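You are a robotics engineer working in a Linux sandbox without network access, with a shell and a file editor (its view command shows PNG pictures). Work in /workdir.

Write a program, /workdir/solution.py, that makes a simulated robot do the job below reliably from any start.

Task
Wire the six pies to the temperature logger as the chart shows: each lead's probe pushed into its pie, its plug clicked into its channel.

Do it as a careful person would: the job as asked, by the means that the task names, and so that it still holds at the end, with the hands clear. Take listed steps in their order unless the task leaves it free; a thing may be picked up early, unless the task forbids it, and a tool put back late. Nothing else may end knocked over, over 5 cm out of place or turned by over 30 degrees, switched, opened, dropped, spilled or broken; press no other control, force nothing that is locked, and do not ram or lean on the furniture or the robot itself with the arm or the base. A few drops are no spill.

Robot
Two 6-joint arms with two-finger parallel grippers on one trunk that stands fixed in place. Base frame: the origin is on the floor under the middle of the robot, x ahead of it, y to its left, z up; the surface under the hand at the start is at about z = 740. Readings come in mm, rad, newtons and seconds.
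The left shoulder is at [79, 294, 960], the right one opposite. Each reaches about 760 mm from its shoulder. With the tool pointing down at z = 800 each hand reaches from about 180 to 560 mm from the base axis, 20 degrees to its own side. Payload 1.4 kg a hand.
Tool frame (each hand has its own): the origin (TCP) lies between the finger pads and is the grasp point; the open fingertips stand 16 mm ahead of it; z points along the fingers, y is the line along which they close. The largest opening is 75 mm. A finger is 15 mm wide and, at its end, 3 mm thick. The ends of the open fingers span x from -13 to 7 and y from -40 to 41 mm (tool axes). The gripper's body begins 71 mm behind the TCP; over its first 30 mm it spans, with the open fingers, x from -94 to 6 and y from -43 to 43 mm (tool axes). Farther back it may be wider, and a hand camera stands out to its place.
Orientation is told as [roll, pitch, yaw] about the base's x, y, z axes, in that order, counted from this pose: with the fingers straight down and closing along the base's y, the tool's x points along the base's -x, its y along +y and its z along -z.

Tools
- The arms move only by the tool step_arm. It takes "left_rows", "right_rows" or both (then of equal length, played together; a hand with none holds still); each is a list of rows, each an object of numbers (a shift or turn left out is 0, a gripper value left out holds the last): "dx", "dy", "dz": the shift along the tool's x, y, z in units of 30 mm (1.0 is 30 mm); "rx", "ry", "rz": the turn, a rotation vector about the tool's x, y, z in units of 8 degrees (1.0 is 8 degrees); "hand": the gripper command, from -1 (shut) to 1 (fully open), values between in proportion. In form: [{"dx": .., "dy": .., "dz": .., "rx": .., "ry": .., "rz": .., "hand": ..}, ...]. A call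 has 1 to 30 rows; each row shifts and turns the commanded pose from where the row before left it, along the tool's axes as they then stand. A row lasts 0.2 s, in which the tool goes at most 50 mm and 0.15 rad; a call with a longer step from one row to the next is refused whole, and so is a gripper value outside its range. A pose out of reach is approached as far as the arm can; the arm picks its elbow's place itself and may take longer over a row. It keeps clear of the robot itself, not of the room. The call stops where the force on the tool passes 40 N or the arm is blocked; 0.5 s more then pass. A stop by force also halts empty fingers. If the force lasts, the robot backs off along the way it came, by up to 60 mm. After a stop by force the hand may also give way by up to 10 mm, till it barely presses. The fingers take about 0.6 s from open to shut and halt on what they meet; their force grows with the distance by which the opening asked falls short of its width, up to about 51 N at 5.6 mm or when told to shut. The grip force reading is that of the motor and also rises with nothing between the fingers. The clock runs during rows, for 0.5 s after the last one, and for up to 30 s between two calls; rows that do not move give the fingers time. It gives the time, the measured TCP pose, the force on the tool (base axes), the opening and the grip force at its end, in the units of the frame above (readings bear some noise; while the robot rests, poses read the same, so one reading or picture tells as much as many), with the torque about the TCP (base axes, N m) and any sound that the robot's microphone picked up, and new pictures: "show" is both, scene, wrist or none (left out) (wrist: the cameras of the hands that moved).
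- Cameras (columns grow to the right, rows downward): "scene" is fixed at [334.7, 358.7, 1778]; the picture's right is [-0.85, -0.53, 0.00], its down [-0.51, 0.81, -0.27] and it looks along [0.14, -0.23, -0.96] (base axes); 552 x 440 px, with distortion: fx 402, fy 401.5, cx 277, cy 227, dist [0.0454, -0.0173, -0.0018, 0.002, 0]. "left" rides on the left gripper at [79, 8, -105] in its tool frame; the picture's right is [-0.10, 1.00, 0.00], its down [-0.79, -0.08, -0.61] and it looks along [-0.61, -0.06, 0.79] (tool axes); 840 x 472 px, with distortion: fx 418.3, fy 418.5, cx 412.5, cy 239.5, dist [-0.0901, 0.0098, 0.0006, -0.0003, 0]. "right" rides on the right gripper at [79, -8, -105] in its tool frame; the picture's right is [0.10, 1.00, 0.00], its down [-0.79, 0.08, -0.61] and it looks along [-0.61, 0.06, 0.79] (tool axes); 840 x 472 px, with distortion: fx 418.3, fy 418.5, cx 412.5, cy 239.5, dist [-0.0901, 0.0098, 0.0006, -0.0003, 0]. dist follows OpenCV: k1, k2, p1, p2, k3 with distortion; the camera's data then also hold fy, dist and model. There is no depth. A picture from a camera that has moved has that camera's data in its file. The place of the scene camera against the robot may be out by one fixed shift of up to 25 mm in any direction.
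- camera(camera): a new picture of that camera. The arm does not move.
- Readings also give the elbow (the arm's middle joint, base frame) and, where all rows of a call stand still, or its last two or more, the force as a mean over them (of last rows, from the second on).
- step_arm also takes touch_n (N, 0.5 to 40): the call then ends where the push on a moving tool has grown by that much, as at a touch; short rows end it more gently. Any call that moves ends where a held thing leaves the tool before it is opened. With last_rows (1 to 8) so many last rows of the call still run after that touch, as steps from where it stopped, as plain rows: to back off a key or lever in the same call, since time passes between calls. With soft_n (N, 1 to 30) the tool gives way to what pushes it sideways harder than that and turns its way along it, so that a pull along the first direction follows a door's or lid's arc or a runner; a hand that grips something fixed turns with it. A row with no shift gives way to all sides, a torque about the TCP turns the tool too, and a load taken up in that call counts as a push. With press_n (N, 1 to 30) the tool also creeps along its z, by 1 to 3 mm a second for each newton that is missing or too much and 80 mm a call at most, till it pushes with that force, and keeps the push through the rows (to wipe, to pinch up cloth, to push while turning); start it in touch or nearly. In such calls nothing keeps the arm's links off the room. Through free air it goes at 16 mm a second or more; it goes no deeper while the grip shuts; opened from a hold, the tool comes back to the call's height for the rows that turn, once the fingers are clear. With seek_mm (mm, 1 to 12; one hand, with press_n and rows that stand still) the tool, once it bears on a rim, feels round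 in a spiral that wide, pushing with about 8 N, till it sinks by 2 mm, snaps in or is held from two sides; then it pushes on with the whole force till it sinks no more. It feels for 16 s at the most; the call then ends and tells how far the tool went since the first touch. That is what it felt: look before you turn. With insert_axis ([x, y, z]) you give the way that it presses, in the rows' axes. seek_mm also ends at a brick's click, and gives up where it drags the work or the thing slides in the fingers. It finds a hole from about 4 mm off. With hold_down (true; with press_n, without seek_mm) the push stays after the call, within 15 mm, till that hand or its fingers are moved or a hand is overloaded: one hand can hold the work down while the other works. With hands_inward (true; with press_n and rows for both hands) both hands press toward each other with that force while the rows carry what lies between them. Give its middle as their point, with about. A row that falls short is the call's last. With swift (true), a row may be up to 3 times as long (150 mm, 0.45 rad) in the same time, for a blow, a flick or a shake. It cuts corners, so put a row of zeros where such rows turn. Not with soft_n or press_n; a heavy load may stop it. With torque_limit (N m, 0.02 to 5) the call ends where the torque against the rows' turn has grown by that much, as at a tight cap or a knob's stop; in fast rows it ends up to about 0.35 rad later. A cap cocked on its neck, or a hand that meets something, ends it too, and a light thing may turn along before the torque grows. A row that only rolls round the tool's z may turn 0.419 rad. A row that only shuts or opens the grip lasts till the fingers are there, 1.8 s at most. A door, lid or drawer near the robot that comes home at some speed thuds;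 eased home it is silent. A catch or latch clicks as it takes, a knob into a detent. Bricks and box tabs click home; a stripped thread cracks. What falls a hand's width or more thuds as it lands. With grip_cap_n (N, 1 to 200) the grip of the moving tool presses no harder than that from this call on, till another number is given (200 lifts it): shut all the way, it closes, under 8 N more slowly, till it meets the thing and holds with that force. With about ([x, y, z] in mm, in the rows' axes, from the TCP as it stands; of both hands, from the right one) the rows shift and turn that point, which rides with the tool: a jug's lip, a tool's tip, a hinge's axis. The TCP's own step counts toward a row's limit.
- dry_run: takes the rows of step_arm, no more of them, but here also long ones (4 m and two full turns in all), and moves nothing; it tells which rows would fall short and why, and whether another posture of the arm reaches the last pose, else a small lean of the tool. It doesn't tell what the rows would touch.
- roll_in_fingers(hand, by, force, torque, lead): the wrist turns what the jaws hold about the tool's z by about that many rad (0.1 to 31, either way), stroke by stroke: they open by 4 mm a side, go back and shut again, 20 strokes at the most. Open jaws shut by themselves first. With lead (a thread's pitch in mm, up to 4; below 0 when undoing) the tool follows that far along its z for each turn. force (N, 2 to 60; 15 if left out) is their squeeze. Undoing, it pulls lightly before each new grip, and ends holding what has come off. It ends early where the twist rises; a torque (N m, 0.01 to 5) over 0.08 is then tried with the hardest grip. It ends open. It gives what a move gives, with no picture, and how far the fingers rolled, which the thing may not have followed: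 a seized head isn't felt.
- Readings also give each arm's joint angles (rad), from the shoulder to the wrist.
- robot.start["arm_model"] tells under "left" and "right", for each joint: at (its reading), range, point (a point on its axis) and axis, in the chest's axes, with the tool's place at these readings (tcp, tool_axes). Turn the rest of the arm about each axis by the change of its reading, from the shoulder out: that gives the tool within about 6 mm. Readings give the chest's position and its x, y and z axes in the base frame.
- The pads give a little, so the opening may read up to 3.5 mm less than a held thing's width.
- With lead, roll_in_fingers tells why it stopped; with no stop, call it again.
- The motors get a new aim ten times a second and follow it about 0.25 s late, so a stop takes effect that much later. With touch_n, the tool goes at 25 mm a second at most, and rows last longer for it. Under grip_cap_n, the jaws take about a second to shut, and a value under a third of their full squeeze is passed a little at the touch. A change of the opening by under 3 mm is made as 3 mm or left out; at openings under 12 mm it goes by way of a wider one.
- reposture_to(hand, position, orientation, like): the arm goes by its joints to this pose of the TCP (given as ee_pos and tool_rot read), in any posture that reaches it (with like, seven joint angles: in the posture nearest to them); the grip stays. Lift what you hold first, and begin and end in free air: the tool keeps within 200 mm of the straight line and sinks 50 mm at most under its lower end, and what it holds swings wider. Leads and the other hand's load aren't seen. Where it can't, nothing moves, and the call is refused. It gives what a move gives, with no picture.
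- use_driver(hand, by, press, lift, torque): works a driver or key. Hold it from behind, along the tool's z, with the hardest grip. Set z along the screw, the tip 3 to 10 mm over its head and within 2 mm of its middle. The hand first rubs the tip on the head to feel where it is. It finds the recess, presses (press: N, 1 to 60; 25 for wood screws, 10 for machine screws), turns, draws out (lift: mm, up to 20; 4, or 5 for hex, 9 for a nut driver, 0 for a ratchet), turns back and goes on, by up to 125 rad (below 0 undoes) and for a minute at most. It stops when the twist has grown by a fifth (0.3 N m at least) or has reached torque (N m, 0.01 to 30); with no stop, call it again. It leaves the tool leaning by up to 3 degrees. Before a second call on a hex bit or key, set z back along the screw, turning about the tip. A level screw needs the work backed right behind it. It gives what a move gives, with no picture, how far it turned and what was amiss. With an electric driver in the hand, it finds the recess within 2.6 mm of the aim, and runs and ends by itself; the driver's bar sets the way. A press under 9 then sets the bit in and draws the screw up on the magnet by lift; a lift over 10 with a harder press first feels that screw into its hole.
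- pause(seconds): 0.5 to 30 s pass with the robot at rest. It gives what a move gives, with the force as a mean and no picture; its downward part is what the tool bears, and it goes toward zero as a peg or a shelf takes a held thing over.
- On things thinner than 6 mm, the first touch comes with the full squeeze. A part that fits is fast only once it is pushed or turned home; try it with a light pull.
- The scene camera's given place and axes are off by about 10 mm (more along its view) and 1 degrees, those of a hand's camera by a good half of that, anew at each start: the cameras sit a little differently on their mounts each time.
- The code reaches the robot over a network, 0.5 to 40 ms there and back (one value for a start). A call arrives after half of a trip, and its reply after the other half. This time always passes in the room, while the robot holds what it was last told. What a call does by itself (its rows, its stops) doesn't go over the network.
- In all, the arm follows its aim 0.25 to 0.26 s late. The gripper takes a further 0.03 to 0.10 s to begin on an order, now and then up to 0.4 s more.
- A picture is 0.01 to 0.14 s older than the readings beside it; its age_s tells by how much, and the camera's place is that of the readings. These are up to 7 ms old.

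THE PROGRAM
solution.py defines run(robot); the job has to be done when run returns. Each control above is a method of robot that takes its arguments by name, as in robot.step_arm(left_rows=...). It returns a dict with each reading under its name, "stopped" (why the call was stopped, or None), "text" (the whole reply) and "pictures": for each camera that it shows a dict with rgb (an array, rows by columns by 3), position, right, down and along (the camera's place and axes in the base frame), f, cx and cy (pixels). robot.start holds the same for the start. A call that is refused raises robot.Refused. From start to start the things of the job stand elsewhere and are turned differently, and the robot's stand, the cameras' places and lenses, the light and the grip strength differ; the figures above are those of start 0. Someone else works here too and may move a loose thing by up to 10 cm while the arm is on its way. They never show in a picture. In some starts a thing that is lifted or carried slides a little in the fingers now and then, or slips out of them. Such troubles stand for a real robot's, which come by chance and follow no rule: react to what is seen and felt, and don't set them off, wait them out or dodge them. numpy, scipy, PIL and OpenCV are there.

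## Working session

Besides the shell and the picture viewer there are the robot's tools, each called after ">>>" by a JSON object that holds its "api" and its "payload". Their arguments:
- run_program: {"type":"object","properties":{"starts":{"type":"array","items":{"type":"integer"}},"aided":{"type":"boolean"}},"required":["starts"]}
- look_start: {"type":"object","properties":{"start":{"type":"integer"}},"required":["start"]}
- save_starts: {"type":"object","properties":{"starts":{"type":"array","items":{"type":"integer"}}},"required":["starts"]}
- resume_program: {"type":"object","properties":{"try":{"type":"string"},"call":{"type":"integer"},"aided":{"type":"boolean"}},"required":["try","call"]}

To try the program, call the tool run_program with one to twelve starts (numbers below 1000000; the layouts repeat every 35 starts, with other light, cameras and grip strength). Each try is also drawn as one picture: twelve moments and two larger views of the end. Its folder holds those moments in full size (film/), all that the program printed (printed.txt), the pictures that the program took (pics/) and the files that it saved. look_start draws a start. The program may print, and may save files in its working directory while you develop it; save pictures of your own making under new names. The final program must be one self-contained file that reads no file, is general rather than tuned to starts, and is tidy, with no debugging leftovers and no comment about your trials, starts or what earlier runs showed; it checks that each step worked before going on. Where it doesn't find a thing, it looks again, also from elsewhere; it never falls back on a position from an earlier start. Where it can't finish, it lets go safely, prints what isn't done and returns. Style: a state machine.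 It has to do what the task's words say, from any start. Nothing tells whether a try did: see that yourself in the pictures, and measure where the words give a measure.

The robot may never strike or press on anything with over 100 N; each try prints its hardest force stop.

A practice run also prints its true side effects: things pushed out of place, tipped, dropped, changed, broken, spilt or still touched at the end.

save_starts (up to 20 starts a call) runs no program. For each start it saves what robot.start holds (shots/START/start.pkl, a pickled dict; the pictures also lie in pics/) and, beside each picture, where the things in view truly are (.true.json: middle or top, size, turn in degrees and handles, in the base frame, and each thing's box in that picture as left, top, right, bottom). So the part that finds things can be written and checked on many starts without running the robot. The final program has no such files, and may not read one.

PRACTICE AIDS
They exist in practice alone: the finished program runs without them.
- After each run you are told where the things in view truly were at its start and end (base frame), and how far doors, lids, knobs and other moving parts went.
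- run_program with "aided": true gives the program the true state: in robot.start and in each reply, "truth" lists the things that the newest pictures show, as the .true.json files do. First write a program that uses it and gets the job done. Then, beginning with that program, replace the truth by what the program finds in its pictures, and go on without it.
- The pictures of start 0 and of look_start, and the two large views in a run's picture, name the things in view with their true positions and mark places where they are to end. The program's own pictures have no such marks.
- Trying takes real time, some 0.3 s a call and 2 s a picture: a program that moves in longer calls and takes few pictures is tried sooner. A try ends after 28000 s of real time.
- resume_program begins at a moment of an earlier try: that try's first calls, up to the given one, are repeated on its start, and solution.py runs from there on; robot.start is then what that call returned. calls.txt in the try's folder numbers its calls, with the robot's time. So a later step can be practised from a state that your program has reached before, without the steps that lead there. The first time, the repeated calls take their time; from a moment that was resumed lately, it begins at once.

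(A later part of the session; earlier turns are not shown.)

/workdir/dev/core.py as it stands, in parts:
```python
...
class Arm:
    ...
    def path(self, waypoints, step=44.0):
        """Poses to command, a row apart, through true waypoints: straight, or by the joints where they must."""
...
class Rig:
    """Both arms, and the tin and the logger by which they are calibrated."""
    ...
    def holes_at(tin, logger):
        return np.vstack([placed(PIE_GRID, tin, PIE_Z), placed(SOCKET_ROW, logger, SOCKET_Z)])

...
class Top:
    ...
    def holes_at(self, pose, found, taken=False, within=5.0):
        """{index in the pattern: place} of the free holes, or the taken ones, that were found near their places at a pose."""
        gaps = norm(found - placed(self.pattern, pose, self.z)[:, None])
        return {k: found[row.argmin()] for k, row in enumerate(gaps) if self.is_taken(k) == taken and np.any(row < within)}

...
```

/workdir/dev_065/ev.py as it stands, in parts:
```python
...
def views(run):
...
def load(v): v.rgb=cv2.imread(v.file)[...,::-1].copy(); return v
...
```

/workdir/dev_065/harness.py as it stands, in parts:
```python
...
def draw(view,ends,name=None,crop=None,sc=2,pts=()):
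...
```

```bash
cd /workdir; cat dev/pic.py; grep -vE "in hand|as before|press " runs/066_start671/log.txt | awk '/black_plug_swing/{f=1} /\[208/{f=0} f' | cut -c1-170; grep -E "STATE|TROUBLE|track|logger" runs/066_start671/log.txt | awk '/\[361/{f=1} /white_probe_seek/{f=0} f' | cut -c1-150; grep -E "logger" runs/066_start671/log.txt | head -8 | cut -c1-170; sed -n 168,235p dev/p4_survey.py; sed -n 264,304p dev/p4_survey.py
```

```text
# python3 dev/pic.py cols scale run:n run:n ...   (nearest view at or after call n)
import sys; sys.path.insert(0,'dev')
from ev import *
cols,sc=int(sys.argv[1]),float(sys.argv[2]); ims=[]; V={}
for a in sys.argv[3:]:
    run,ns=a.split(':'); run=run.replace('_','_start')
    V.setdefault(run,views(run))
    for n in ns.split(','):
        v=next(v for v in V[run] if v.n>=int(n)); im=cv2.resize(H.draw(load(v),[],None,None,1),None,fx=sc,fy=sc,interpolation=cv2.INTER_AREA)
        cv2.putText(im,f'{run[9:]} {v.n} {v.tag}',(3,13),0,.45,(0,255,255),1); ims.append(im)
while len(ims)%cols: ims.append(ims[0]*0)
cv2.imwrite('tmp/m.png',np.vstack([np.hstack(ims[i:i+cols]) for i in range(0,len(ims),cols)]))
[169 149] STATE black_plug_swing cpu11
[169 149] swings [-2.0, -2.0, -2.0, -2.0, -2.0, -2.0, -2.0, -2.0, -2.0, -2.0, -2.0, -2.0, 0.0] 57 57.9 59
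[169 149] meeting [-10. 190.  35.  20.] room 0.51
[172 155] watch [ 1.2 -0.4  7. ] swing 68.8 q0.72 seen1.00 w10.4
[173 157] nudge left asked 11.4 left [-0.   1.3 -2.9] F [ 0.6 -0.4  0.6]
[175 159] nudge left asked 21.0 left [  1.7   8.6 -10.6] F [-1.2  0.2  0.7]
[176 159] watch [-0.2 -0.9  7.3] swing 70.4 q0.79 seen1.00 w11.1
[176 159] aim 58 lead 8.0 lever 6.7 slid [-1.4 -0.5  0.3] [-1.2  0.2  0.7] 6.7
[177 160] nudge left asked 16.3 left [  1.6   8.7 -10.6] F [-0.4 -1.6  2.2]
[178 160] watch [-0.4 -1.2  7.8] swing 67.5 q0.77 seen1.00 w11.1
[178 160] aim 59 lead 11.1 lever 6.5 slid [-1.6 -0.7  0.8] [-0.4 -1.6  2.2] 6.9
[179 162] nudge left asked 16.3 left [  1.7   9.6 -10.8] F [-1.  -1.2  0.5]
[180 162] watch [-0.3 -1.5  7.7] swing 64.0 q0.79 seen1.00 w11.2
[180 162] aim 58 lead 13.2 lever 6.5 slid [-1.5 -1.1  0.7] [-1.  -1.2  0.5] 4.7
[181 163] nudge left asked 16.0 left [ 0.8  8.2 -9.2] F [-0.8 -0.9  1.1]
[182 163] watch [ 0.5 -1.7  6.7] swing 57.1 q0.79 seen1.00 w11.2
[182 163] aim 58 lead 14.7 lever 6.5 slid [-0.7 -1.2 -0.3] [-0.8 -0.9  1.1] 5.0
[184 165] nudge left asked 17.1 left [-0.1 -0.5  1.8] F [ 1.1 -0.1 -1.3]
[185 165] watch [ 2.5 -1.8  6.6] swing 57.5 q0.77 seen1.00 w10.4
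[187 170] STATE black_plug_hover cpu12
[187 170] stance [41.6  0. ] merit -0.02
[190 172] marks 1 []
[192 174] match logger [0. 0. 0.] 0.31 votes 0 doubt 0.00
[192 174] match logger [2.9 3.1 0. ] 0.35 votes 3 doubt 0.09
[192 174] match logger [   3.4 -103.6   -3. ] 0.29 votes 3 doubt 0.22
[192 174] match logger [  4.3 -67.6  -3. ] 0.27 votes 3 doubt 0.22
[192 174] stance [41.6  0. ] merit -0.02
[195 177] marks 1 []
[195 177] STATE black_plug_enter cpu12
[196 178] nudge right asked 7.6 left [ 0.7 -0.4 -1. ] F [-1.9 -1.3  0.6]
[197 178] marks 1 []
[201 181] marks 1 []
[201 181] touch 0 miss -2.6 0.2 seen False depth -7.1 by reading [-2.6  0.2 -7.1] [1.5 1.5 1.7]
[202 186] brushed [-5.5 -2.  -7.5] [5.4 5.  1.2] cramped [0, 1, 8, 9, 10, 11, 12, 13, 14, 15]
[206 190] marks 1 []
[206 190] touch 1 miss 4.3 -5.9 seen False depth -5.6 by reading [ 4.3 -5.9 -5.6] [ 0. -1.  3.]
[410 397] STATE black_plug_swing cpu19
[410 397] swings [-2.0, -2.0, -2.0, -2.0, -2.0, -2.0, -2.0, -2.0, -2.0, -2.0, -2.0, 0.4, 0.1] 54 56.25 59
[410 397] meeting [-10. 190.  35.  20.] room 0.51
[413 403] watch [2.1 0.3 6.1] swing 84.9 q0.69 seen1.00 w10.5
[414 405] nudge left asked 9.1 left [ 0.6  2.4 -4.2] F [ 2.8 -1.9 -0.4]
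[416 408] nudge left asked 28.7 left [ 1.5  8.3 -8.5] F [-0.9 -0.8  0.9]
[417 408] watch [ 2.5 -0.5  4.9] swing 64.5 q0.75 seen1.00 w11.2
[417 408] aim 63 lead 8.0 lever 5.0 slid [ 0.4 -0.8 -1.2] [-0.9 -0.8  0.9] 4.4
[418 409] nudge left asked 15.8 left [ 0.   6.3 -6.1] F [ 0.2 -0.6  1.5]
[419 409] watch [ 3.1 -0.9  4.1] swing 52.3 q0.77 seen1.00 w11.2
[419 409] aim 56 lead 8.4 lever 5.2 slid [ 1.  -1.2 -2.1] [ 0.2 -0.6  1.5] 4.0
[421 411] nudge left asked 12.9 left [0.  0.2 3.1] F [ 0.8  0.6 -1. ]
[422 411] watch [ 4.1 -1.2  4.5] swing 52.8 q0.75 seen1.00 w10.4
[424 416] STATE black_plug_hover cpu20
[424 416] stance [41.9  0. ] merit 0.30
[427 418] marks 1 []
[429 421] match logger [0. 0. 0.] 0.25 votes 0 doubt 0.00
[429 421] match logger [4.3 3.3 0. ] 0.34 votes 3 doubt 0.09
[429 421] match logger [ 87.8  -0.9 -21. ] 0.28 votes 0 doubt 0.22
[429 421] match logger [  11. -106.    0.] 0.25 votes 3 doubt 0.22
[429 421] stance [41.9  0. ] merit 0.30
[432 423] marks 1 []
[432 423] STATE black_plug_enter cpu20
[433 424] nudge right asked 7.2 left [ 1.4  1.3 -0.4] F [-6.7 -4.9  0.6]
[434 424] marks 1 []
[438 428] marks 1 []
[438 428] touch 0 miss -6.0 -1.5 seen False depth -5.4 by reading [-6.  -1.5 -5.4] [1.  0.3 2.7]
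[439 433] brushed [-2.3  4.1  2.9] [0.  0.1 1. ] cramped [0, 1, 2, 8, 9, 10, 11, 12, 13, 14, 15]
[443 436] marks 1 []
[443 436] touch 1 miss -8.2 -3.5 seen False depth -12.8 by reading [ -8.2  -3.5 -12.8] [-0.3 -0.3  3.9]
[445 438] stir -12.2 [-1.4  0.9  0.2] [2.3 0.7 5.3]
[449 442] marks 1 []
[449 442] touch 2 miss -4.1 -1.5 seen False depth -13.4 by reading [ -4.1  -1.5 -13.4] [4.8 3.1 4.5]
[451 445] stir -12.4 [-1.   0.6 -1.2] [-4.9 -4.1  3.1]
[455 448] marks 1 []
[455 448] touch 3 miss -1.1 -0.4 seen False depth -12.5 by reading [ -1.1  -0.4 -12.5] [-1.9 -2.7  4.5]
[457 450] stir -12.5 [0.  1.8 0.1] [0.7 0.8 4.7]
[461 454] marks 1 [0]
[461 454] touch 4 miss -1.8 -0.3 seen False depth -11.7 by reading [ -1.8  -0.3 -11.7] [-8.6 -8.3  4.6]
[463 456] stir -12.6 [0.7 0.5 1. ] [ 1.8 -0.4  5.2]
[467 460] marks 1 []
[467 460] touch 5 miss 0.7 2.1 seen False depth -12.9 by reading [  0.7   2.1 -12.9] [1.4 3.  3.5]
[469 462] stir -13.3 [-0.4  4.2  0.5] [5.2 3.8 4.9]
[473 466] marks 1 []
[473 466] touch 6 miss 4.3 0.1 seen False depth -11.7 by reading [  4.3   0.1 -11.7] [-8.3 -7.2  5.3]
[475 468] stir -12.9 [3.  3.2 1.3] [4.4 3.  4.3]
[479 472] marks 1 []
[479 472] touch 7 miss -1.3 2.1 seen False depth -11.9 by reading [ -1.3   2.1 -11.9] [-8.2 -6.8  5. ]
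[481 474] stir -12.5 [-1.7  3.   0.7] [2.  0.3 3.8]
[482 475] STATE black_plug_hover cpu21
[482 475] stance [41.9  0. ] merit 0.31
[485 477] marks 1 [0]
[487 479] match logger [0. 0. 0.] 0.25 votes 3 doubt 0.00
[487 479] match logger [-3.  -0.3  3. ] 0.30 votes 3 doubt 0.11
[487 479] match logger [ -1.5 -36.7   6. ] 0.27 votes 2 doubt 0.22
[487 479] match logger [ 88.8  -7.6 -21. ] 0.25 votes 0 doubt 0.22
[487 479] stance [41.9  0. ] merit 0.30
[490 482] marks 1 [0]
[490 482] STATE black_plug_enter cpu22
[491 482] nudge right asked 6.4 left [ 1.2 -0.5  0.2] F [-3.7 -4.4  0.9]
[492 482] marks 1 []
[496 486] marks 1 []
[496 486] touch 0 miss -10.6 0.2 seen False depth -13.2 by reading [-10.6   0.2 -13.2] [2.3 2.7 3.3]
[497 491] brushed [ 0.6  1.  -1.2] [-5.9 -6.6  0.5] cramped [0, 1, 8, 9, 10, 11, 12, 13, 14, 15]
[501 494] marks 1 []
[501 494] touch 1 miss -1.8 0.4 seen False depth -12.9 by reading [ -1.8   0.4 -12.9] [2.1 1.8 5.2]
[503 497] stir -12.9 [-1.3  1.2  0.6] [7.  5.6 3.9]
[507 500] marks 1 []
[507 500] touch 2 miss -1.0 -0.7 seen False depth -12.5 by reading [ -1.   -0.7 -12.5] [1.2 0.8 3.1]
[509 503] stir -11.8 [-0.4  0.7 -0.9] [-5.6 -6.8  4.1]
[513 506] marks 1 []
[513 506] touch 3 miss -0.1 -1.9 seen False depth -12.2 by reading [ -0.1  -1.9 -12.2] [-3.1 -2.8  3.4]
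[515 509] stir -12.9 [0.  0.8 0.8] [4.8 3.5 4.3]
[519 512] marks 1 []
[519 512] touch 4 miss -2.0 -0.7 seen False depth -12.2 by reading [ -2.   -0.7 -12.2] [-2.4 -2.4  2.2]
[521 515] stir -12.7 [-1.   1.4  0.5] [3.8 2.3 3.2]
[525 518] marks 1 []
[525 518] touch 5 miss 4.0 -2.6 seen False depth -12.9 by reading [  4.   -2.6 -12.9] [5.5 4.5 2.6]
[527 521] stir -11.2 [ 0.9  1.3 -1.6] [-8.5 -9.2  5.4]
[531 524] marks 1 []
[531 524] touch 6 miss 5.9 0.9 seen False depth -11.5 by reading [  5.9   0.9 -11.5] [-7.2 -7.6  4.4]
[533 527] stir -12.6 [1.5 3.2 1.2] [5.  4.2 4.1]
[537 530] marks 1 []
[537 530] touch 7 miss -1.1 2.4 seen False depth -12.4 by reading [ -1.1   2.4 -12.4] [4.3 2.4 4.7]
[539 533] stir -11.4 [-2.3  2.1 -1.2] [-6.5 -5.7  5.2]
[540 534] STATE black_plug_hover cpu23
[540 534] stance [21.9 -2.5] merit -0.60
[543 536] marks 1 []
[545 538] match logger [0. 0. 0.] 0.20 votes 2 doubt 0.00
[545 538] match logger [-4.8  2.5  3. ] 0.40 votes 4 doubt 0.12
[545 538] match logger [ -0.7 -33.3   3. ] 0.28 votes 3 doubt 0.22
[545 538] match logger [-10.5  39.6   3. ] 0.28 votes 3 doubt 0.22
[545 538] MOVED logger [-4.2  3.1  3.4] [0, 1, 4, 5]
[545 538] stance [62.5 -2.5] merit -0.59
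[548 541] marks 1 []
[550 543] match logger [0. 0. 0.] 0.32 votes 4 doubt 0.00
[550 543] match logger [-0.9 -4.6  0. ] 0.40 votes 4 doubt 0.09
[550 543] match logger [  1.9 -40.6   0. ] 0.33 votes 4 doubt 0.22
[550 543] match logger [  6.2 -76.3   0. ] 0.32 votes 4 doubt 0.22
[550 543] stance [62.5 -2.5] merit -0.59
[553 546] marks 1 []
[553 546] STATE black_plug_enter cpu24
[554 546] nudge right asked 8.0 left [ 1.3 -3.9 -1.1] F [ 4.1  4.3 -1.2]
[555 546] marks 1 []
[559 550] marks 1 []
[559 550] touch 0 miss -10.9 -0.0 seen False depth -11.9 by reading [-11.3  -0.2 -11.9] [ 1.6 -0.5  3.8]
[560 555] brushed [-4.2  0.3 -4.3] [-8.9 -6.6  1.3] cramped [0, 8, 9, 10, 11, 12, 13, 14, 15]
[564 559] marks 1 []
[564 559] touch 1 miss -0.1 -3.9 seen False depth -11.4 by reading [ -0.1  -3.9 -11.4] [0.6 2.1 3. ]
[566 561] stir -11.5 [ 0.  -1.2  0.2] [3.  2.4 2.4]
[570 565] slipped [ 0.4  0.8 -1.5]
[570 565] marks 1 []
[570 565] touch 2 miss 1.8 -3.4 seen False depth -11.5 by reading [  1.8  -3.4 -11.5] [1.1 0.9 4.4]
[572 567] stir -11.9 [0.  0.4 0.5] [2.5 0.3 3.9]
[576 570] marks 1 []
[576 570] touch 3 miss 2.9 -0.5 seen False depth -12.1 by reading [  2.9  -0.5 -12.1] [ 0.8 -0.3  2.7]
[578 573] stir -12.8 [-0.2  1.1  0.6] [5.3 3.3 4.1]
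[582 576] marks 1 []
[582 576] touch 4 miss -1.2 -1.1 seen False depth -5.2 by reading [-1.2 -1.1 -5.2] [0.6 1.  1. ]
[584 579] stir -4.4 [ 0.4 -1.1 -0.8] [4.6 2.1 2.3]
[588 582] marks 1 []
[588 582] touch 5 miss 5.5 -3.1 seen False depth -2.6 by reading [ 5.5 -3.1 -2.6] [-7.4 -5.5  3.8]
[590 585] stir -3.9 [-0.6  1.1  0.8] [2.  0.1 4.5]
[594 588] marks 1 []
[594 588] touch 6 miss 5.3 -4.2 seen False depth -2.9 by reading [ 5.3 -4.2 -2.9] [4.4 4.4 0.8]
[596 590] stir -2.8 [-0.5  0.9 -0.1] [3.4 2.6 4.4]
[600 594] marks 1 []
[600 594] touch 7 miss 6.4 -5.7 seen False depth -2.5 by reading [ 6.4 -5.7 -2.5] [-0.3 -0.8  5.7]
[602 596] stir -3.5 [-1.7  1.4  0.9] [ 1.3 -1.   4.3]
[603 598] TROUBLE the black plug does not find its hole
[603 598] STATE black_plug_recover cpu25 [557.0, 174.0, 812.0] 1
[607 600] nudge right asked 12.0 left [-0.3 -0.3 11.6] F [ 0.7  1.9 -5.2]
[608 602] STATE black_plug_regrip cpu25
[613 606] swings [-2.0, -2.0, -2.0, -2.0, -2.0, -2.0, -2.0, -2.0, -2.0, -2.0, -2.0, 0.4, 0.0] 54 54.9 56
[613 606] stance [42.5  0. ] merit 0.40
[617 609] marks 1 [2, 3, 4] [2, 3, 4] [-5.  -3.4  8.9  0.9] merit 3.5
[617 609] standing 45 [-1.6  1.5  9.4] q0.82
[618 610] nudge right asked 17.1 left [-0.6 -1.6 -3. ] F [-2.2 -1.8  0.8]
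[619 611] nudge right asked 3.4 left [-0.  -0.   1.2] F [-6.2 -5.8  1. ]
[620 611] marks 1 []
[620 611] standing 22 [ 1.  -0.9  1.7] q0.85
[621 612] nudge right asked 12.7 left [-1.7 -0.9 -1.9] F [-2.  -3.   0.1]
[622 614] nudge right asked 2.7 left [ 1.4 -1.7  2. ] F [ 1.1  0.7 -0.6]
[623 614] marks 1 []
[623 614] standing 8 [-1.   0.9  1.7] q0.86
[624 614] nudge right asked 6.4 left [-1.8  0.3 -4.2] F [-2.6 -2.2 -0.2]
[625 615] nudge right asked 4.5 left [ 1.6 -0.1  4.5] F [ 1.1  0.4 -0.3]
[627 616] STATE black_plug_push cpu26
[634 622] STATE black_plug_release cpu26
[643 629] STATE choose cpu26 [556.0, 174.0, 807.0] 0
[643 629] STATE white_probe_seek cpu26
[645 632] underneath -133 0.99895835
[645 632] underneath -171 0.8228886
[645 632] ends white | probe [ 502.2 -194.9  745.9] 21 q0.75 s1.16 l0.39 f0.92 True | plug [ 512.8 -230.3  745.9] 21 q0.78 s1.00 l0.23 f0.90 False
[647 634] underneath -133 1.0
[647 634] underneath -171 0.9904767
[647 634] ends white | probe [ 516.8 -191.7  745.9] 21 q0.79 s1.09 l0.33 f1.00 True | plug [ 527.7 -228.4  745.9] 21 q0.87 s0.92 l0.20 f1.00 False
[647 634] STATE white_probe_approach cpu27 [500.0, -186.0, 746.0] 90
[647 634] grasp plan [8. 0.] gap 98 room 0.36 cost 3
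[647 634] grasp plan [8. 0.] gap 98 room 0.36 cost 3
[650 636] level q0.81 pitched 11 q0.79
[650 636] refit [6.  1.9 0. ] 21.3 q0.81 seen1.00
[650 636] STATE white_probe_pick cpu28
[650 636] landing [18.5 18.5] [11. 11.]
[652 637] level q0.78 pitched 11 q0.73
[652 637] refit [2.  2.5 0. ] 20.6 q0.78 seen1.00
[653 638] nudge right asked 8.3 left [ 0.7 -1.5  0.4] F [-2.3  0.   0.5]
[654 639] nudge right asked 5.9 left [ 1.   0.3 -5. ] F [-2.   0.1  2.3]
[655 640] nudge right asked 11.1 left [  1.7  -1.5 -10.5] F [2.6 0.  4.4]
[656 640] refit [-5.1 -2.4  6.8] 21.1 q0.89 seen1.00
[656 640] at table [ 4.9 -2.3  0.1] table 746.8 lifted 0.0
[657 642] nudge right asked 5.9 left [-2.2 -2.   0.7] F [ 3.9  2.3 -0.4]
[658 642] nudge right asked 4.9 left [-1.6 -1.  -3.4] F [-3.7 -0.9  2.5]
[659 642] refit [-0.1 -2.2 -0.3] 21.0 q0.84 seen1.00
[659 642] at table [ 3.3 -2.4  0.3] table 746.5 lifted 0.0
[660 643] nudge right asked 4.5 left [-2.1 -2.9  0.9] F [1.  1.  0.2]
[661 644] nudge right asked 5.3 left [-1.4 -2.4 -4. ] F [1.2 1.5 3.9]
[662 644] refit [-0.4  0.4  0.2] 21.1 q0.83 seen1.00
[662 644] at table [ 3.  -1.2  0.5] table 746.6 lifted 0.0
[663 645] gripped 10.4
[664 646] STATE white_probe_lift cpu28
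[666 648] STATE white_probe_swing cpu28
[666 648] swings [1.0, 1.0, 1.0, 1.0, 1.0, 1.0, 1.0, 1.0, 1.0, 1.0, 1.0, 1.0, 1.0] 21 31 59
[666 648] meeting [-10. 190.  35.  20.] room 0.51
[669 654] watch [1.5 0.9 9.7] swing 98.8 q0.64 seen1.00 w10.4
[670 655] nudge left asked 9.7 left [-0.1  1.9 -3.5] F [-0.1  0.4  0.5]
[672 658] nudge left asked 39.5 left [-0.8  6.5 -8.1] F [-0.7 -0.3  0.9]
[673 658] watch [1.3 0.8 7.9] swing 63.4 q0.73 seen1.00 w11.2
[673 658] aim 64 lead 8.0 lever 5.4 slid [-0.2 -0.2 -1.8] [-0.7 -0.3  0.9] 4.4
[674 659] nudge left asked 26.3 left [ 1.4  8.6 -6.3] F [-0.8 -1.4 -1.4]
[675 659] watch [0.3 1.2 7.1] swing 37.3 q0.76 seen1.00 w11.2
[675 659] aim 36 lead 7.9 lever 6.1 slid [-1.2  0.3 -2.6] [-0.8 -1.4 -1.4] 4.5
[676 660] nudge left asked 13.4 left [ 2.1  8.2 -5.1] F [-1.4  0.5  1.5]
[677 660] watch [1.2 1.9 8.2] swing 29.8 q0.81 seen1.00 w11.2
[677 660] aim 31 lead 8.4 lever 5.0 slid [-0.3  1.  -1.6] [-1.4  0.5  1.5] 4.2
[679 662] nudge left asked 16.7 left [-0.1 -0.1  3.7] F [ 0.1  0.  -1. ]
[680 662] watch [2.4 2.2 7.9] swing 31.5 q0.79 seen1.00 w10.4
[682 667] STATE white_probe_hover cpu29
[682 667] stance [41.9  0. ] merit 1.00
[685 669] marks 5 [3, 4, 5, 0, 2] [3, 4, 5, 0, 2] [-0.4  0.3 -1.6  0.1] merit 19.7
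[685 669] STATE white_probe_enter cpu29
[686 670] nudge right asked 18.5 left [1.2 1.1 0.8] F [ 0.2  0.2 -0.2]
[687 670] marks 5 [3, 4, 5, 0, 2] [3, 4, 5, 0, 2] [-0.8 -0.6 -0.1  0.1] merit 19.8
[691 673] marks 5 [3, 4, 5, 0, 2] [3, 4, 5, 0, 2] [ 0.9 -1.5 -0.5  0. ] merit 19.8
[691 673] touch 0 miss -8.6 -1.8 seen True depth -1.6 by reading [-6.  -0.1 -1.6] [0.5 0.1 4.4]
[693 681] brushed [ 1.8 -1.1  2.3] [-0.3  0.   1. ] cramped []
[697 685] marks 5 [3, 4, 5, 0, 2] [3, 4, 5, 0, 2] [ 0.6  1.1 -2.5  0. ] merit 19.3
[697 685] touch 1 miss 4.8 -0.2 seen True depth 4.3 by reading [ 1.5 -0.4  4.3] [0.3 1.4 0.3]
< truncated lines 257-667 >
...s0.83 l0.20 f0.92 False
[1267 1227] ends blue | plug [453.8 445.5 758.5] -23 q0.59 s0.76 l0.06 f1.00 False
[1267 1227] STATE blue_probe_approach cpu96 [432.0, 452.0, 746.0] 90
[1267 1227] grasp plan [0. 0.] gap 114 room 0.47 cost 0
[1267 1227] grasp plan [0. 0.] gap 114 room 0.47 cost 0
[1270 1230] level q0.58 pitched 9 q0.56
[1270 1230] refit [ 3.7  1.7 -0.6] -25.8 q0.58 seen1.00
[1270 1230] STATE blue_probe_pick cpu96
[1270 1230] landing [18.5  7.5] [13.5  4.5]
[1272 1231] level q0.52 pitched 9 q0.47
[1272 1231] refit [ 0.2 -3.   0. ] -27.1 q0.52 seen1.00
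[1273 1232] nudge left asked 7.8 left [-1.3 -0.4 -0.7] F [-0.3 -1.1  1. ]
[1274 1233] nudge left asked 6.8 left [-0.8 -0.7 -0.3] F [ 0.5 -0.2  0.4]
[1275 1234] nudge left asked 6.3 left [-1.1 -0.1 -4.4] F [-2.4 -0.4  2.3]
[1276 1234] refit [-2.9 -3.6  1.4] -28.3 q0.76 seen1.00
[1276 1234] at table [ 1.9 -5.5  0. ] table 741.4 lifted 0.0
[1277 1235] nudge left asked 6.1 left [-1.4 -0.   2.1] F [ 1.5  1.2 -1. ]
[1278 1236] nudge left asked 3.2 left [-0.6 -0.7 -2.8] F [-1.5 -0.5  1.5]
[1279 1237] nudge left asked 6.9 left [-1.1  0.1 -6.5] F [-0.3  0.3  3.1]
[1280 1237] refit [-2.7 -3.6 -0.5] -31.1 q0.68 seen1.00
[1280 1237] at table [ 1.7 -5.5  0. ] table 740.9 lifted 0.0
[1281 1238] nudge left asked 6.2 left [-0.3  0.5  1.1] F [ 6.8  1.9 -2.5]
[1282 1239] nudge left asked 4.0 left [ 0.6 -1.4 -3.3] F [0.5 0.2 1.8]
[1283 1239] refit [-4.5 -3.4  0.3] -31.3 q0.66 seen1.00
[1283 1239] at table [ 0.9 -6.2  0. ] table 741.1 lifted 0.0
[1284 1240] gripped 2.4
[1284 1240] TROUBLE the fingers did not close on the blue probe alone
[1284 1240] STATE blue_probe_recover cpu97 [403.0, 448.0, 751.0] 87
[1286 1241] STATE blue_probe_retreat cpu97
[1298 1252] match tin [0. 0. 0.] 0.65 votes 0 doubt 0.00
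[1298 1252] match tin [-4.4 -4.6  0. ] 0.72 votes 1 doubt 0.10
[1298 1252] match tin [-5.3 76.4  0. ] 0.62 votes -1 doubt 0.22
[1298 1252] match tin [-85.4  -5.5   0. ] 0.61 votes 1 doubt 0.22
[1298 1252] suspects tin []
[1300 1254] match logger [0. 0. 0.] 0.42 votes 1 doubt 0.00
[1300 1254] match logger [-2.  -6.4  0. ] 0.52 votes 1 doubt 0.10
[1300 1254] match logger [-7.9 29.1  0. ] 0.50 votes -1 doubt 0.22
[1300 1254] match logger [-13.8  64.6   0. ] 0.41 votes 0 doubt 0.22
[1300 1254] suspects logger []
[1301 1256] empty set()
[1301 1256] STATE choose cpu97 [403.0, 446.0, 746.0] 90
[1301 1256] STATE blue_probe_seek cpu97
[1303 1257] ends blue | probe [430.3 437.6 745.9] -28 q0.61 s1.02 l0.17 f1.00 True
[1305 1258] ends blue | probe [429.5 436.5 745.9] -28 q0.64 s1.03 l0.19 f1.00 True
[1305 1258] STATE blue_probe_approach cpu98 [403.0, 446.0, 746.0] 90
[1305 1258] grasp plan [0. 0.] gap 109 room 0.57 cost 0
[1305 1258] grasp plan [0. 0.] gap 109 room 0.57 cost 0
[1308 1260] level q0.80 pitched 6 q0.73
[1308 1260] refit [-0.5  3.4  0. ] -27.6 q0.80 seen1.00
[1308 1260] STATE blue_probe_pick cpu99
[1308 1260] landing [18.5  7.5] [13.5  4.5]
[1310 1262] level q0.75 pitched 3 q0.71
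[1310 1262] refit [ 0.6 -2.3  0. ] -27.4 q0.75 seen1.00
[1311 1263] nudge left asked 7.4 left [-1.2 -0.5 -0.5] F [0.3 0.1 1.4]
[1312 1264] nudge left asked 6.6 left [-0.3 -0.6 -2. ] F [1.1 0.2 2.9]
[1313 1264] nudge left asked 8.0 left [-0.3 -0.3 -7.7] F [-1.2 -0.2  5.4]
[1314 1264] refit [-4.   0.1  4.6] -27.4 q0.74 seen1.00
[1314 1264] at table [ 3.7 -2.2  0.1] table 744.6 lifted 0.0
[1315 1266] nudge left asked 4.8 left [ 1.3 -0.4  1.7] F [ 2.  -0.3  0.1]
[1316 1266] nudge left asked 3.7 left [ 1.1 -0.3 -3.1] F [1.4 0.5 1.7]
[1317 1266] refit [-2.4 -0.9  0. ] -27.4 q0.74 seen0.95
[1317 1266] at table [ 0.6 -1.7  0. ] table 744.6 lifted 0.0
[1318 1267] gripped 10.4
[1319 1268] STATE blue_probe_lift cpu99
[1321 1270] STATE blue_probe_swing cpu99
[1321 1270] swings [1.0, 1.0, 1.0, 1.0, 1.0, 1.0, 1.0, 1.0, 1.0, 1.0, 1.0, 1.0, 1.0] 21 31 59
[1321 1270] meeting [-10. 190.  35.  20.] room 0.31
[1324 1276] watch [-2.  -0.8  7.1] swing 90.4 q0.84 seen1.00 w10.4
[1325 1277] nudge right asked 10.7 left [ 1.5 -1.  -2.7] F [-0.3 -0.7  0.6]
[1327 1280] nudge right asked 38.8 left [ 3.5 -6.4 -9. ] F [-0.2  0.8  1. ]
[1328 1280] watch [-3.  -0.9  7.1] swing 65.0 q0.77 seen1.00 w11.2
[1328 1280] aim 55 lead 8.0 lever 5.7 slid [-1.  -0.1  0. ] [-0.2  0.8  1. ] 4.5
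[1329 1282] nudge right asked 26.0 left [ 7.3 -9.1 -6.4] F [-0.4  1.5 -0.3]
[1330 1282] watch [-3.5 -0.9  7.2] swing 47.3 q0.81 seen1.00 w11.2
[1330 1282] aim 36 lead 11.1 lever 6.1 slid [-1.5 -0.2  0.2] [-0.4  1.5 -0.3] 4.6
[1331 1283] nudge right asked 20.0 left [ 7.6 -9.1 -4.6] F [-0.9  1.1 -0.2]
[1332 1283] watch [-4.8 -1.3  6.8] swing 36.9 q0.84 seen1.00 w11.2
[1332 1283] aim 31 lead 14.5 lever 7.4 slid [-2.7 -0.5 -0.2] [-0.9  1.1 -0.2] 5.4
[1333 1284] nudge right asked 14.6 left [ 7.3 -8.6 -4.8] F [ 0.9  2.4 -0.1]
[1334 1284] watch [-5.3 -1.2  5.3] swing 31.9 q0.81 seen1.00 w11.2
[1334 1284] aim 31 lead 16.4 lever 8.8 slid [-3.3 -0.5 -1.8] [ 0.9  2.4 -0.1] 4.5
[1336 1286] nudge right asked 21.4 left [-1.1 -0.9  0. ] F [-0.5 -0.7  0.2]
[1337 1286] watch [-2.8 -1.6  5.1] swing 31.4 q0.90 seen1.00 w10.4
[1339 1291] STATE blue_probe_hover cpu100
[1339 1291] stance [-18.3   0. ] merit 1.00
[1342 1293] marks 0 [1, 2] [1, 2] [-2.5 -3.4 -0.5 -0.5] merit 7.3
[1342 1293] STATE blue_probe_enter cpu100
[1343 1294] nudge left asked 15.8 left [ 0.6  1.4 -1.3] F [0.6 0.1 1.4]
[1344 1294] marks 0 [1, 2, 4] [1, 2, 4] [ 0.1 -4.  -0.3 -0.7] merit 10.5
[1348 1298] marks 0 [1, 2, 4] [1, 2, 4] [-0.1  0.4 -0.5 -0.7] merit 10.6
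[1348 1298] touch 0 miss -10.8 0.5 seen True depth -3.2 by reading [-6.7  0.2 -3.2] [ 0.9 -0.2  5.1]
[1350 1306] brushed [ 1.2  0.3 -0.1] [-0.2 -0.1  2. ] cramped []
[1354 1310] marks 0 [1, 2, 4] [1, 2, 4] [ 2.8 -0.6 -2.6 -1. ] merit 10.4
[1354 1310] touch 1 miss 6.4 0.5 seen True depth 6.7 by reading [-1.4 -0.1  6.7] [1.6 0.1 0.4]
[1356 1311] sink 12.5 [-0.7  0.2  2.1]
[1358 1312] caught 3.2 [1.8 2.8 0.4] [-0.6 -2.5  3.5]
[1360 1313] caught 4.9 [-0.1 -1.8  0.4] [0.8 3.1 2. ]
[1362 1314] STATE blue_probe_push cpu101
[1375 1322] STATE blue_probe_release cpu101
[1384 1329] STATE choose cpu102 [476.0, 159.0, 798.0] 0
[361 350] TROUBLE the black plug does not find its hole
[361 350] STATE black_plug_recover cpu17 [574.0, 176.0, 824.0] 7
[377 369] STATE black_plug_retreat cpu17
[388 379] match logger [0. 0. 0.] 0.35 votes 2 doubt 0.00
[388 379] match logger [-4.5 -0.4  3. ] 0.58 votes 4 doubt 0.12
[388 379] match logger [-7.3 35.5  3. ] 0.52 votes 3 doubt 0.22
[388 379] match logger [-10.3  72.9   3. ] 0.51 votes 3 doubt 0.22
[388 379] MOVED logger [-4.8 -0.8  2. ] [0, 1, 3, 5]
[388 379] suspects logger []
[389 381] STATE choose cpu17 [485.0, -125.0, 747.0] 85
[389 381] STATE black_plug_seek cpu17
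[393 384] STATE black_plug_approach cpu18 [485.0, -125.0, 747.0] 85
[396 386] STATE black_plug_pick cpu18
[408 396] STATE black_plug_lift cpu19
[410 397] STATE black_plug_swing cpu19
[424 416] STATE black_plug_hover cpu20
[429 421] match logger [0. 0. 0.] 0.25 votes 0 doubt 0.00
[429 421] match logger [4.3 3.3 0. ] 0.34 votes 3 doubt 0.09
[429 421] match logger [ 87.8  -0.9 -21. ] 0.28 votes 0 doubt 0.22
[429 421] match logger [  11. -106.    0.] 0.25 votes 3 doubt 0.22
[432 423] STATE black_plug_enter cpu20
[482 475] STATE black_plug_hover cpu21
[487 479] match logger [0. 0. 0.] 0.25 votes 3 doubt 0.00
[487 479] match logger [-3.  -0.3  3. ] 0.30 votes 3 doubt 0.11
[487 479] match logger [ -1.5 -36.7   6. ] 0.27 votes 2 doubt 0.22
[487 479] match logger [ 88.8  -7.6 -21. ] 0.25 votes 0 doubt 0.22
[490 482] STATE black_plug_enter cpu22
[540 534] STATE black_plug_hover cpu23
[545 538] match logger [0. 0. 0.] 0.20 votes 2 doubt 0.00
[545 538] match logger [-4.8  2.5  3. ] 0.40 votes 4 doubt 0.12
[545 538] match logger [ -0.7 -33.3   3. ] 0.28 votes 3 doubt 0.22
[545 538] match logger [-10.5  39.6   3. ] 0.28 votes 3 doubt 0.22
[545 538] MOVED logger [-4.2  3.1  3.4] [0, 1, 4, 5]
[550 543] match logger [0. 0. 0.] 0.32 votes 4 doubt 0.00
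[550 543] match logger [-0.9 -4.6  0. ] 0.40 votes 4 doubt 0.09
[550 543] match logger [  1.9 -40.6   0. ] 0.33 votes 4 doubt 0.22
[550 543] match logger [  6.2 -76.3   0. ] 0.32 votes 4 doubt 0.22
[553 546] STATE black_plug_enter cpu24
[603 598] TROUBLE the black plug does not find its hole
[603 598] STATE black_plug_recover cpu25 [557.0, 174.0, 812.0] 1
[608 602] STATE black_plug_regrip cpu25
[627 616] STATE black_plug_push cpu26
[634 622] STATE black_plug_release cpu26
[643 629] STATE choose cpu26 [556.0, 174.0, 807.0] 0
[192 174] match logger [0. 0. 0.] 0.31 votes 0 doubt 0.00
[192 174] match logger [2.9 3.1 0. ] 0.35 votes 3 doubt 0.09
[192 174] match logger [   3.4 -103.6   -3. ] 0.29 votes 3 doubt 0.22
[192 174] match logger [  4.3 -67.6  -3. ] 0.27 votes 3 doubt 0.22
[250 235] match logger [0. 0. 0.] 0.24 votes 1 doubt 0.00
[250 235] match logger [-1.6  1.4  3. ] 0.33 votes 2 doubt 0.10
[250 235] match logger [  1.1 -33.    3. ] 0.25 votes 2 doubt 0.22
[250 235] match logger [19.   6.6 -9. ] 0.21 votes 1 doubt 0.22
        return np.tanh(3 * (blur(1) - blur(7 if self.name == "logger" else 22))) * weight, weight

    def matches(self, view, reach=114):
        """The present pose and then those at which the view shows the top best, each with its score."""
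        detail, turns, scores = self.detail(view), np.arange(-24, 25, 3), []
        overlap = lambda a, b: cv2.matchTemplate(a, b, cv2.TM_CCORR)
        for degrees in turns:
            new, weight = self.patch(view, detail, self.pose + [0, 0, degrees], reach)
            energy = overlap(new ** 2, np.ones_like(self.look)) * (overlap(weight, self.look ** 2) + .3 * np.sum(self.look ** 2))
            scores.append(overlap(new, self.look) / np.sqrt(np.maximum(energy, 1)))
        scores, middle = np.array(scores), int(reach / self.STEP)
        yield self.pose, scores[len(turns) // 2, middle - 1:middle + 2, middle - 1:middle + 2].max()
        for _ in range(3):
            k, i, j = np.unravel_index(scores.argmax(), scores.shape)
            pose = self.pose + [0, 0, turns[k]]
            pose[:2] = placed(np.array([i - middle, j - middle, 0]) * self.STEP, pose, 0)[:2]
            yield pose, scores[k, i, j]
            scores[:, max(i - 12, 0):i + 13, max(j - 12, 0):j + 13] = 0

    def is_taken(self, k):
        return self.first + k in self.rig.standing

    def holes_at(self, pose, found, taken=False, within=5.0):
        """{index in the pattern: place} of the free holes, or the taken ones, that were found near their places at a pose."""
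        gaps = norm(found - placed(self.pattern, pose, self.z)[:, None])
        return {k: found[row.argmin()] for k, row in enumerate(gaps) if self.is_taken(k) == taken and np.any(row < within)}

    def shift_to(self, pose):
        return norm(placed(self.pattern, pose, 0) - placed(self.pattern, self.pose, 0)).max()

    def track(self, view):
        """Take note if a view from above shows that the top has been moved.

        It looks much the same when shifted by the holes' spacing, so the free and the taken holes have a say."""
        found = find_holes(view, self.kind, self.pose, (170, 220))

        def merit(pose, score):
            votes = len(self.holes_at(pose, found)) - len(self.holes_at(pose, found, taken=True))
            doubt = 0 if pose is self.pose else np.interp(self.shift_to(pose), (0, 25), (.06, .22))
            H.log("match", self.name, pose - self.pose, f"{score:.2f} votes {votes} doubt {doubt:.2f}")  # dev
            return max(score, .22) + .07 * votes - doubt

        pose = max(self.matches(view), key=lambda match: merit(*match))[0]
        seen = self.holes_at(pose, found)
        indices, places = list(seen), np.reshape(list(seen.values()), (-1, 3))
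        misfit = lambda x: np.r_[(placed(self.pattern[indices], pose + x, self.z) - places).ravel() / .5, x / [3, 3, 1]]
        pose = pose + least_squares(misfit, np.zeros(3), loss="soft_l1").x
        if self.shift_to(pose) > 7:
            H.log("MOVED", self.name, pose - self.pose, indices)  # dev
            setattr(self.rig, self.name, pose)

    def standing_at(self, view, k, hole):
        """The end in a taken hole, or None unless a view shows it clearly."""
        colour = self.rig.standing[self.first + k]
        if colour == "white":
            return None
        end = standing_end(view, colour, self.end_kind, hole, (9, 11))
        return end if end.quality > .45 and end.seen > .6 else None

    def marks(self, view, holes):
        """Pairs of an index in the pattern and a ray on which that hole may lie: a free hole's, or a standing end's."""
        found = find_holes(view, self.kind, holes.mean(0), (100, 130))
        marks = [(norm(holes - place).argmin(), place) for place in found if norm(holes - place).min() < 26]
        marks = [(k, place) for k, place in marks if not self.is_taken(k)]
        ends = {k: self.standing_at(view, k, holes[k]) for k in filter(self.is_taken, range(6))}
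        marks += [(k, end.front) for k, end in ends.items() if end]
        return [(k, unit(place - view.pos)) for k, place in marks]


def look_over(rig):
    """Look at tin and logger from above, to find them again if they have been moved; the taken holes that are empty.

    A dark end can pass for a hole, so an empty one has to show from several sides. As a lead can hide it,
    the other sides are also tried whenever an end has been heard to pop out."""
    arm, empty = rig.left if rig.tin[1] > 0 else rig.right, set()
    for top in rig.tops:
        seen = []
        for side, (distance, tilt, outward) in enumerate(((320, 0, 0), (300, 0, 22), (330, 20, 0), (300, 0, -15))):
            arm.move(viewpoint(arm, np.r_[top.pose[:2], top.z], distance, -10 * arm.side, tilt, 8, outward), opening=0)
            view = arm.look()
            if side == 0:
                top.track(view)
            suspects = top.holes_at(top.pose, find_holes(view, top.kind, top.pose, (100, 130)), taken=True)
            seen += [k for k in suspects if not top.standing_at(view, k, rig.holes[top.first + k])]
            H.draw(view, [], "over", sc=1); H.log("suspects", top.name, seen)  # dev
            if not seen and not rig.popped:
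                break
        empty |= {top.first + k for k in seen if seen.count(k) >= (2 if rig.popped else 3)}
    go_home(rig, arm)
    H.log("empty", empty)  # dev
    return empty


def survey(rig):
    """Find tin and logger, and calibrate both arms on them."""
    for arm in rig.arms:
        arm.sightings = []
    go_home(rig)
    measure_hands(rig)
    first = find_tin(rig)
    find_logger(rig, first)
    for arm in (first, rig.other(first)):
        calibrate_arm(rig, arm)
        go_home(rig, arm)
    if not rig.row_is_known():
        raise Trouble("the sockets are never seen all together")
    views = rig.left.sightings + rig.right.sightings
    rig.tops = Top(rig, "tin", views), Top(rig, "logger", views)
    for arm in rig.arms: arm.sightings = []  # dev
```

```bash
cd /workdir; cat > dev/t99.py <<'E'
import sys; sys.path.insert(0,'dev')
from ev import *
vs=views(sys.argv[1]); ims=[]
for n in map(int,sys.argv[2:]):
    v=load(min(vs,key=lambda v:abs(v.n-n)))
    im=H.draw(v,[],None,None,1,Rig.holes_at(v.tin,v.logger)); im=cv2.resize(im[::-1,::-1],(630,354),interpolation=cv2.INTER_AREA); cv2.putText(im,f'{v.n} {v.tag} {v.logger}',(2,14),0,.5,(0,255,255),1); ims.append(im)
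while len(ims)%3: ims.append(ims[0]*0)
cv2.imwrite('tmp/m.png',np.vstack([np.hstack(ims[i:i+3]) for i in range(0,len(ims),3)]))
E
python3 dev/t99.py 066_start671 189 192 195 201 242 259 300 388 443
```

```text
Traceback (most recent call last):
  File "/workdir/dev/t99.py", line 6, in <module>
    im=H.draw(v,[],None,None,1,Rig.holes_at(v.tin,v.logger)); im=cv2.resize(im[::-1,::-1],(630,354),interpolation=cv2.INTER_AREA); cv2.putText(im,f'{v.n} {v.tag} {v.logger}',(2,14),0,.5,(0,255,255),1); ims.append(im)
  File "/workdir/dev/harness.py", line 50, in draw
    for p in pts: cv2.circle(im,P(p),12,(0,255,0),-1,cv2.LINE_AA,3)
                  ~~~~~~~~~~^^^^^^^^^^^^^^^^^^^^^^^^^^^^^^^^^^^^^^^
cv2.error: OpenCV(4.12.0) :-1: error: (-5:Bad argument) in function 'circle'
> Overload resolution failed:
>  - Can't parse 'center'. Sequence item with index 0 has a wrong type
>  - Can't parse 'center'. Sequence item with index 0 has a wrong type
```

View /workdir/tmp/m.png

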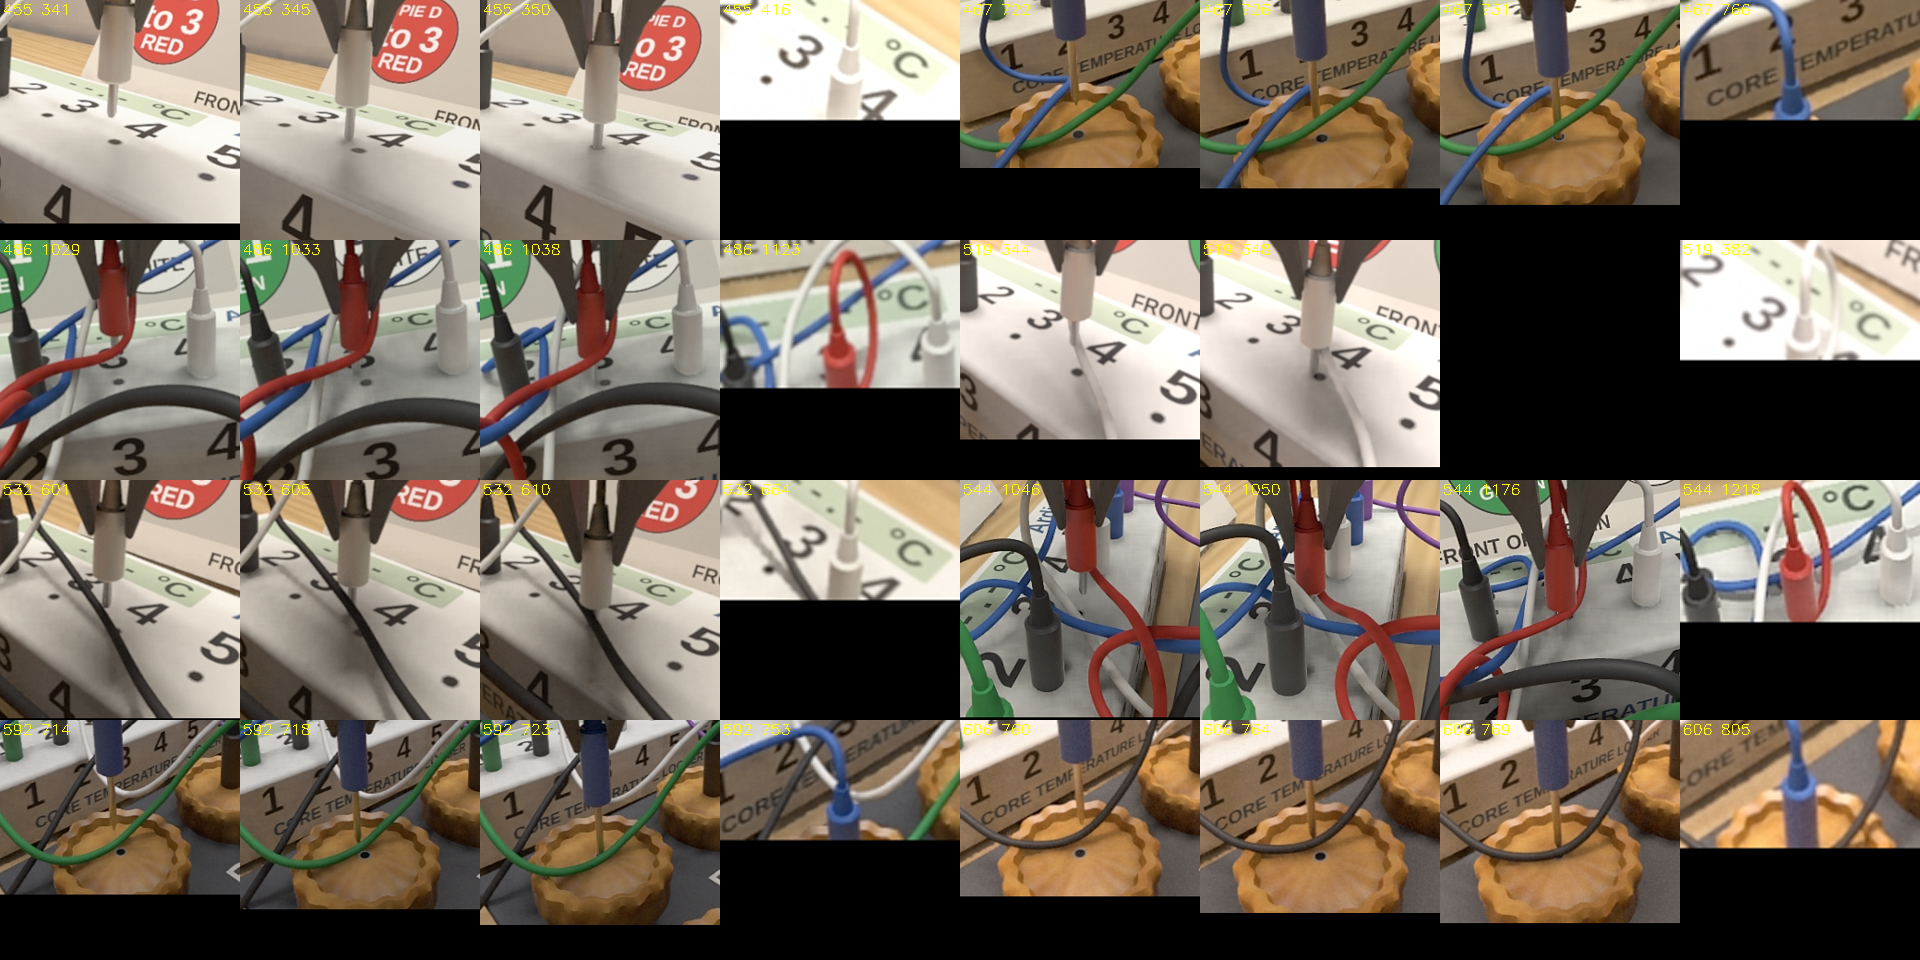

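```bash
cd /workdir; sed -i 's/Rig.holes_at(v.tin,v.logger))/[p for p in Rig.holes_at(v.tin,v.logger)[6:] if v.inside(v.project(p))])/' dev/t99.py; python3 dev/t99.py 066_start671 192 201 259 388 443 485; for r in 062 066; do echo $r; grep -E "^\[(..|.) " runs/${r}_start671/log.txt | grep -viE "STATE|ends|underneath|refit|nudge|at table|level|grasp|landing|watch|aim|grip|meeting|swings|in hand" | tail -4 | cut -c1-220; done; grep -E "touch |marks|STATE" runs/062_start671/log.txt | awk '/black_plug_hover/{f=1} /black_plug_push/{f=0} f' | cut -c1-120 | head -14
```

```text
062
[44 34] calibrated left 10 11.576265227303363
[65 54] calibrated right 9 6.038820080784962
066
[45 32] calibrated left 10 9.924029681044438
[66 53] calibrated right 10 24.80864346227433
[194 182] STATE black_plug_hover cpu13
[197 184] marks 1 [0, 1, 2] [0, 1, 2] [-0.3  0.1 -1.3 -0.1] merit 11.8
[197 184] STATE black_plug_enter cpu13
[199 185] marks 1 [0, 1, 2] [0, 1, 2] [-0.8  1.  -0.3 -0.1] merit 11.9
[203 189] marks 1 [1, 2, 3, 1, 1, 2, 2, 2, 3] [2, 3] [ 0.7 -2.2 -1.2  0.1] merit 7.7
[203 189] touch 0 miss -2.5 -3.9 seen True depth 1.7 by reading [-3.9 -1.9  1.7] [ 0.1 -0.6  3.2]
[208 197] marks 1 [1, 2, 3, 2, 3, 3] [2, 3] [-2.3  0.3  0.   0. ] merit 7.7
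[208 197] touch 1 miss 14.1 -0.3 seen True depth 5.7 by reading [ 2.1 -1.5  5.7] [0.6 1.4 2.9]
```

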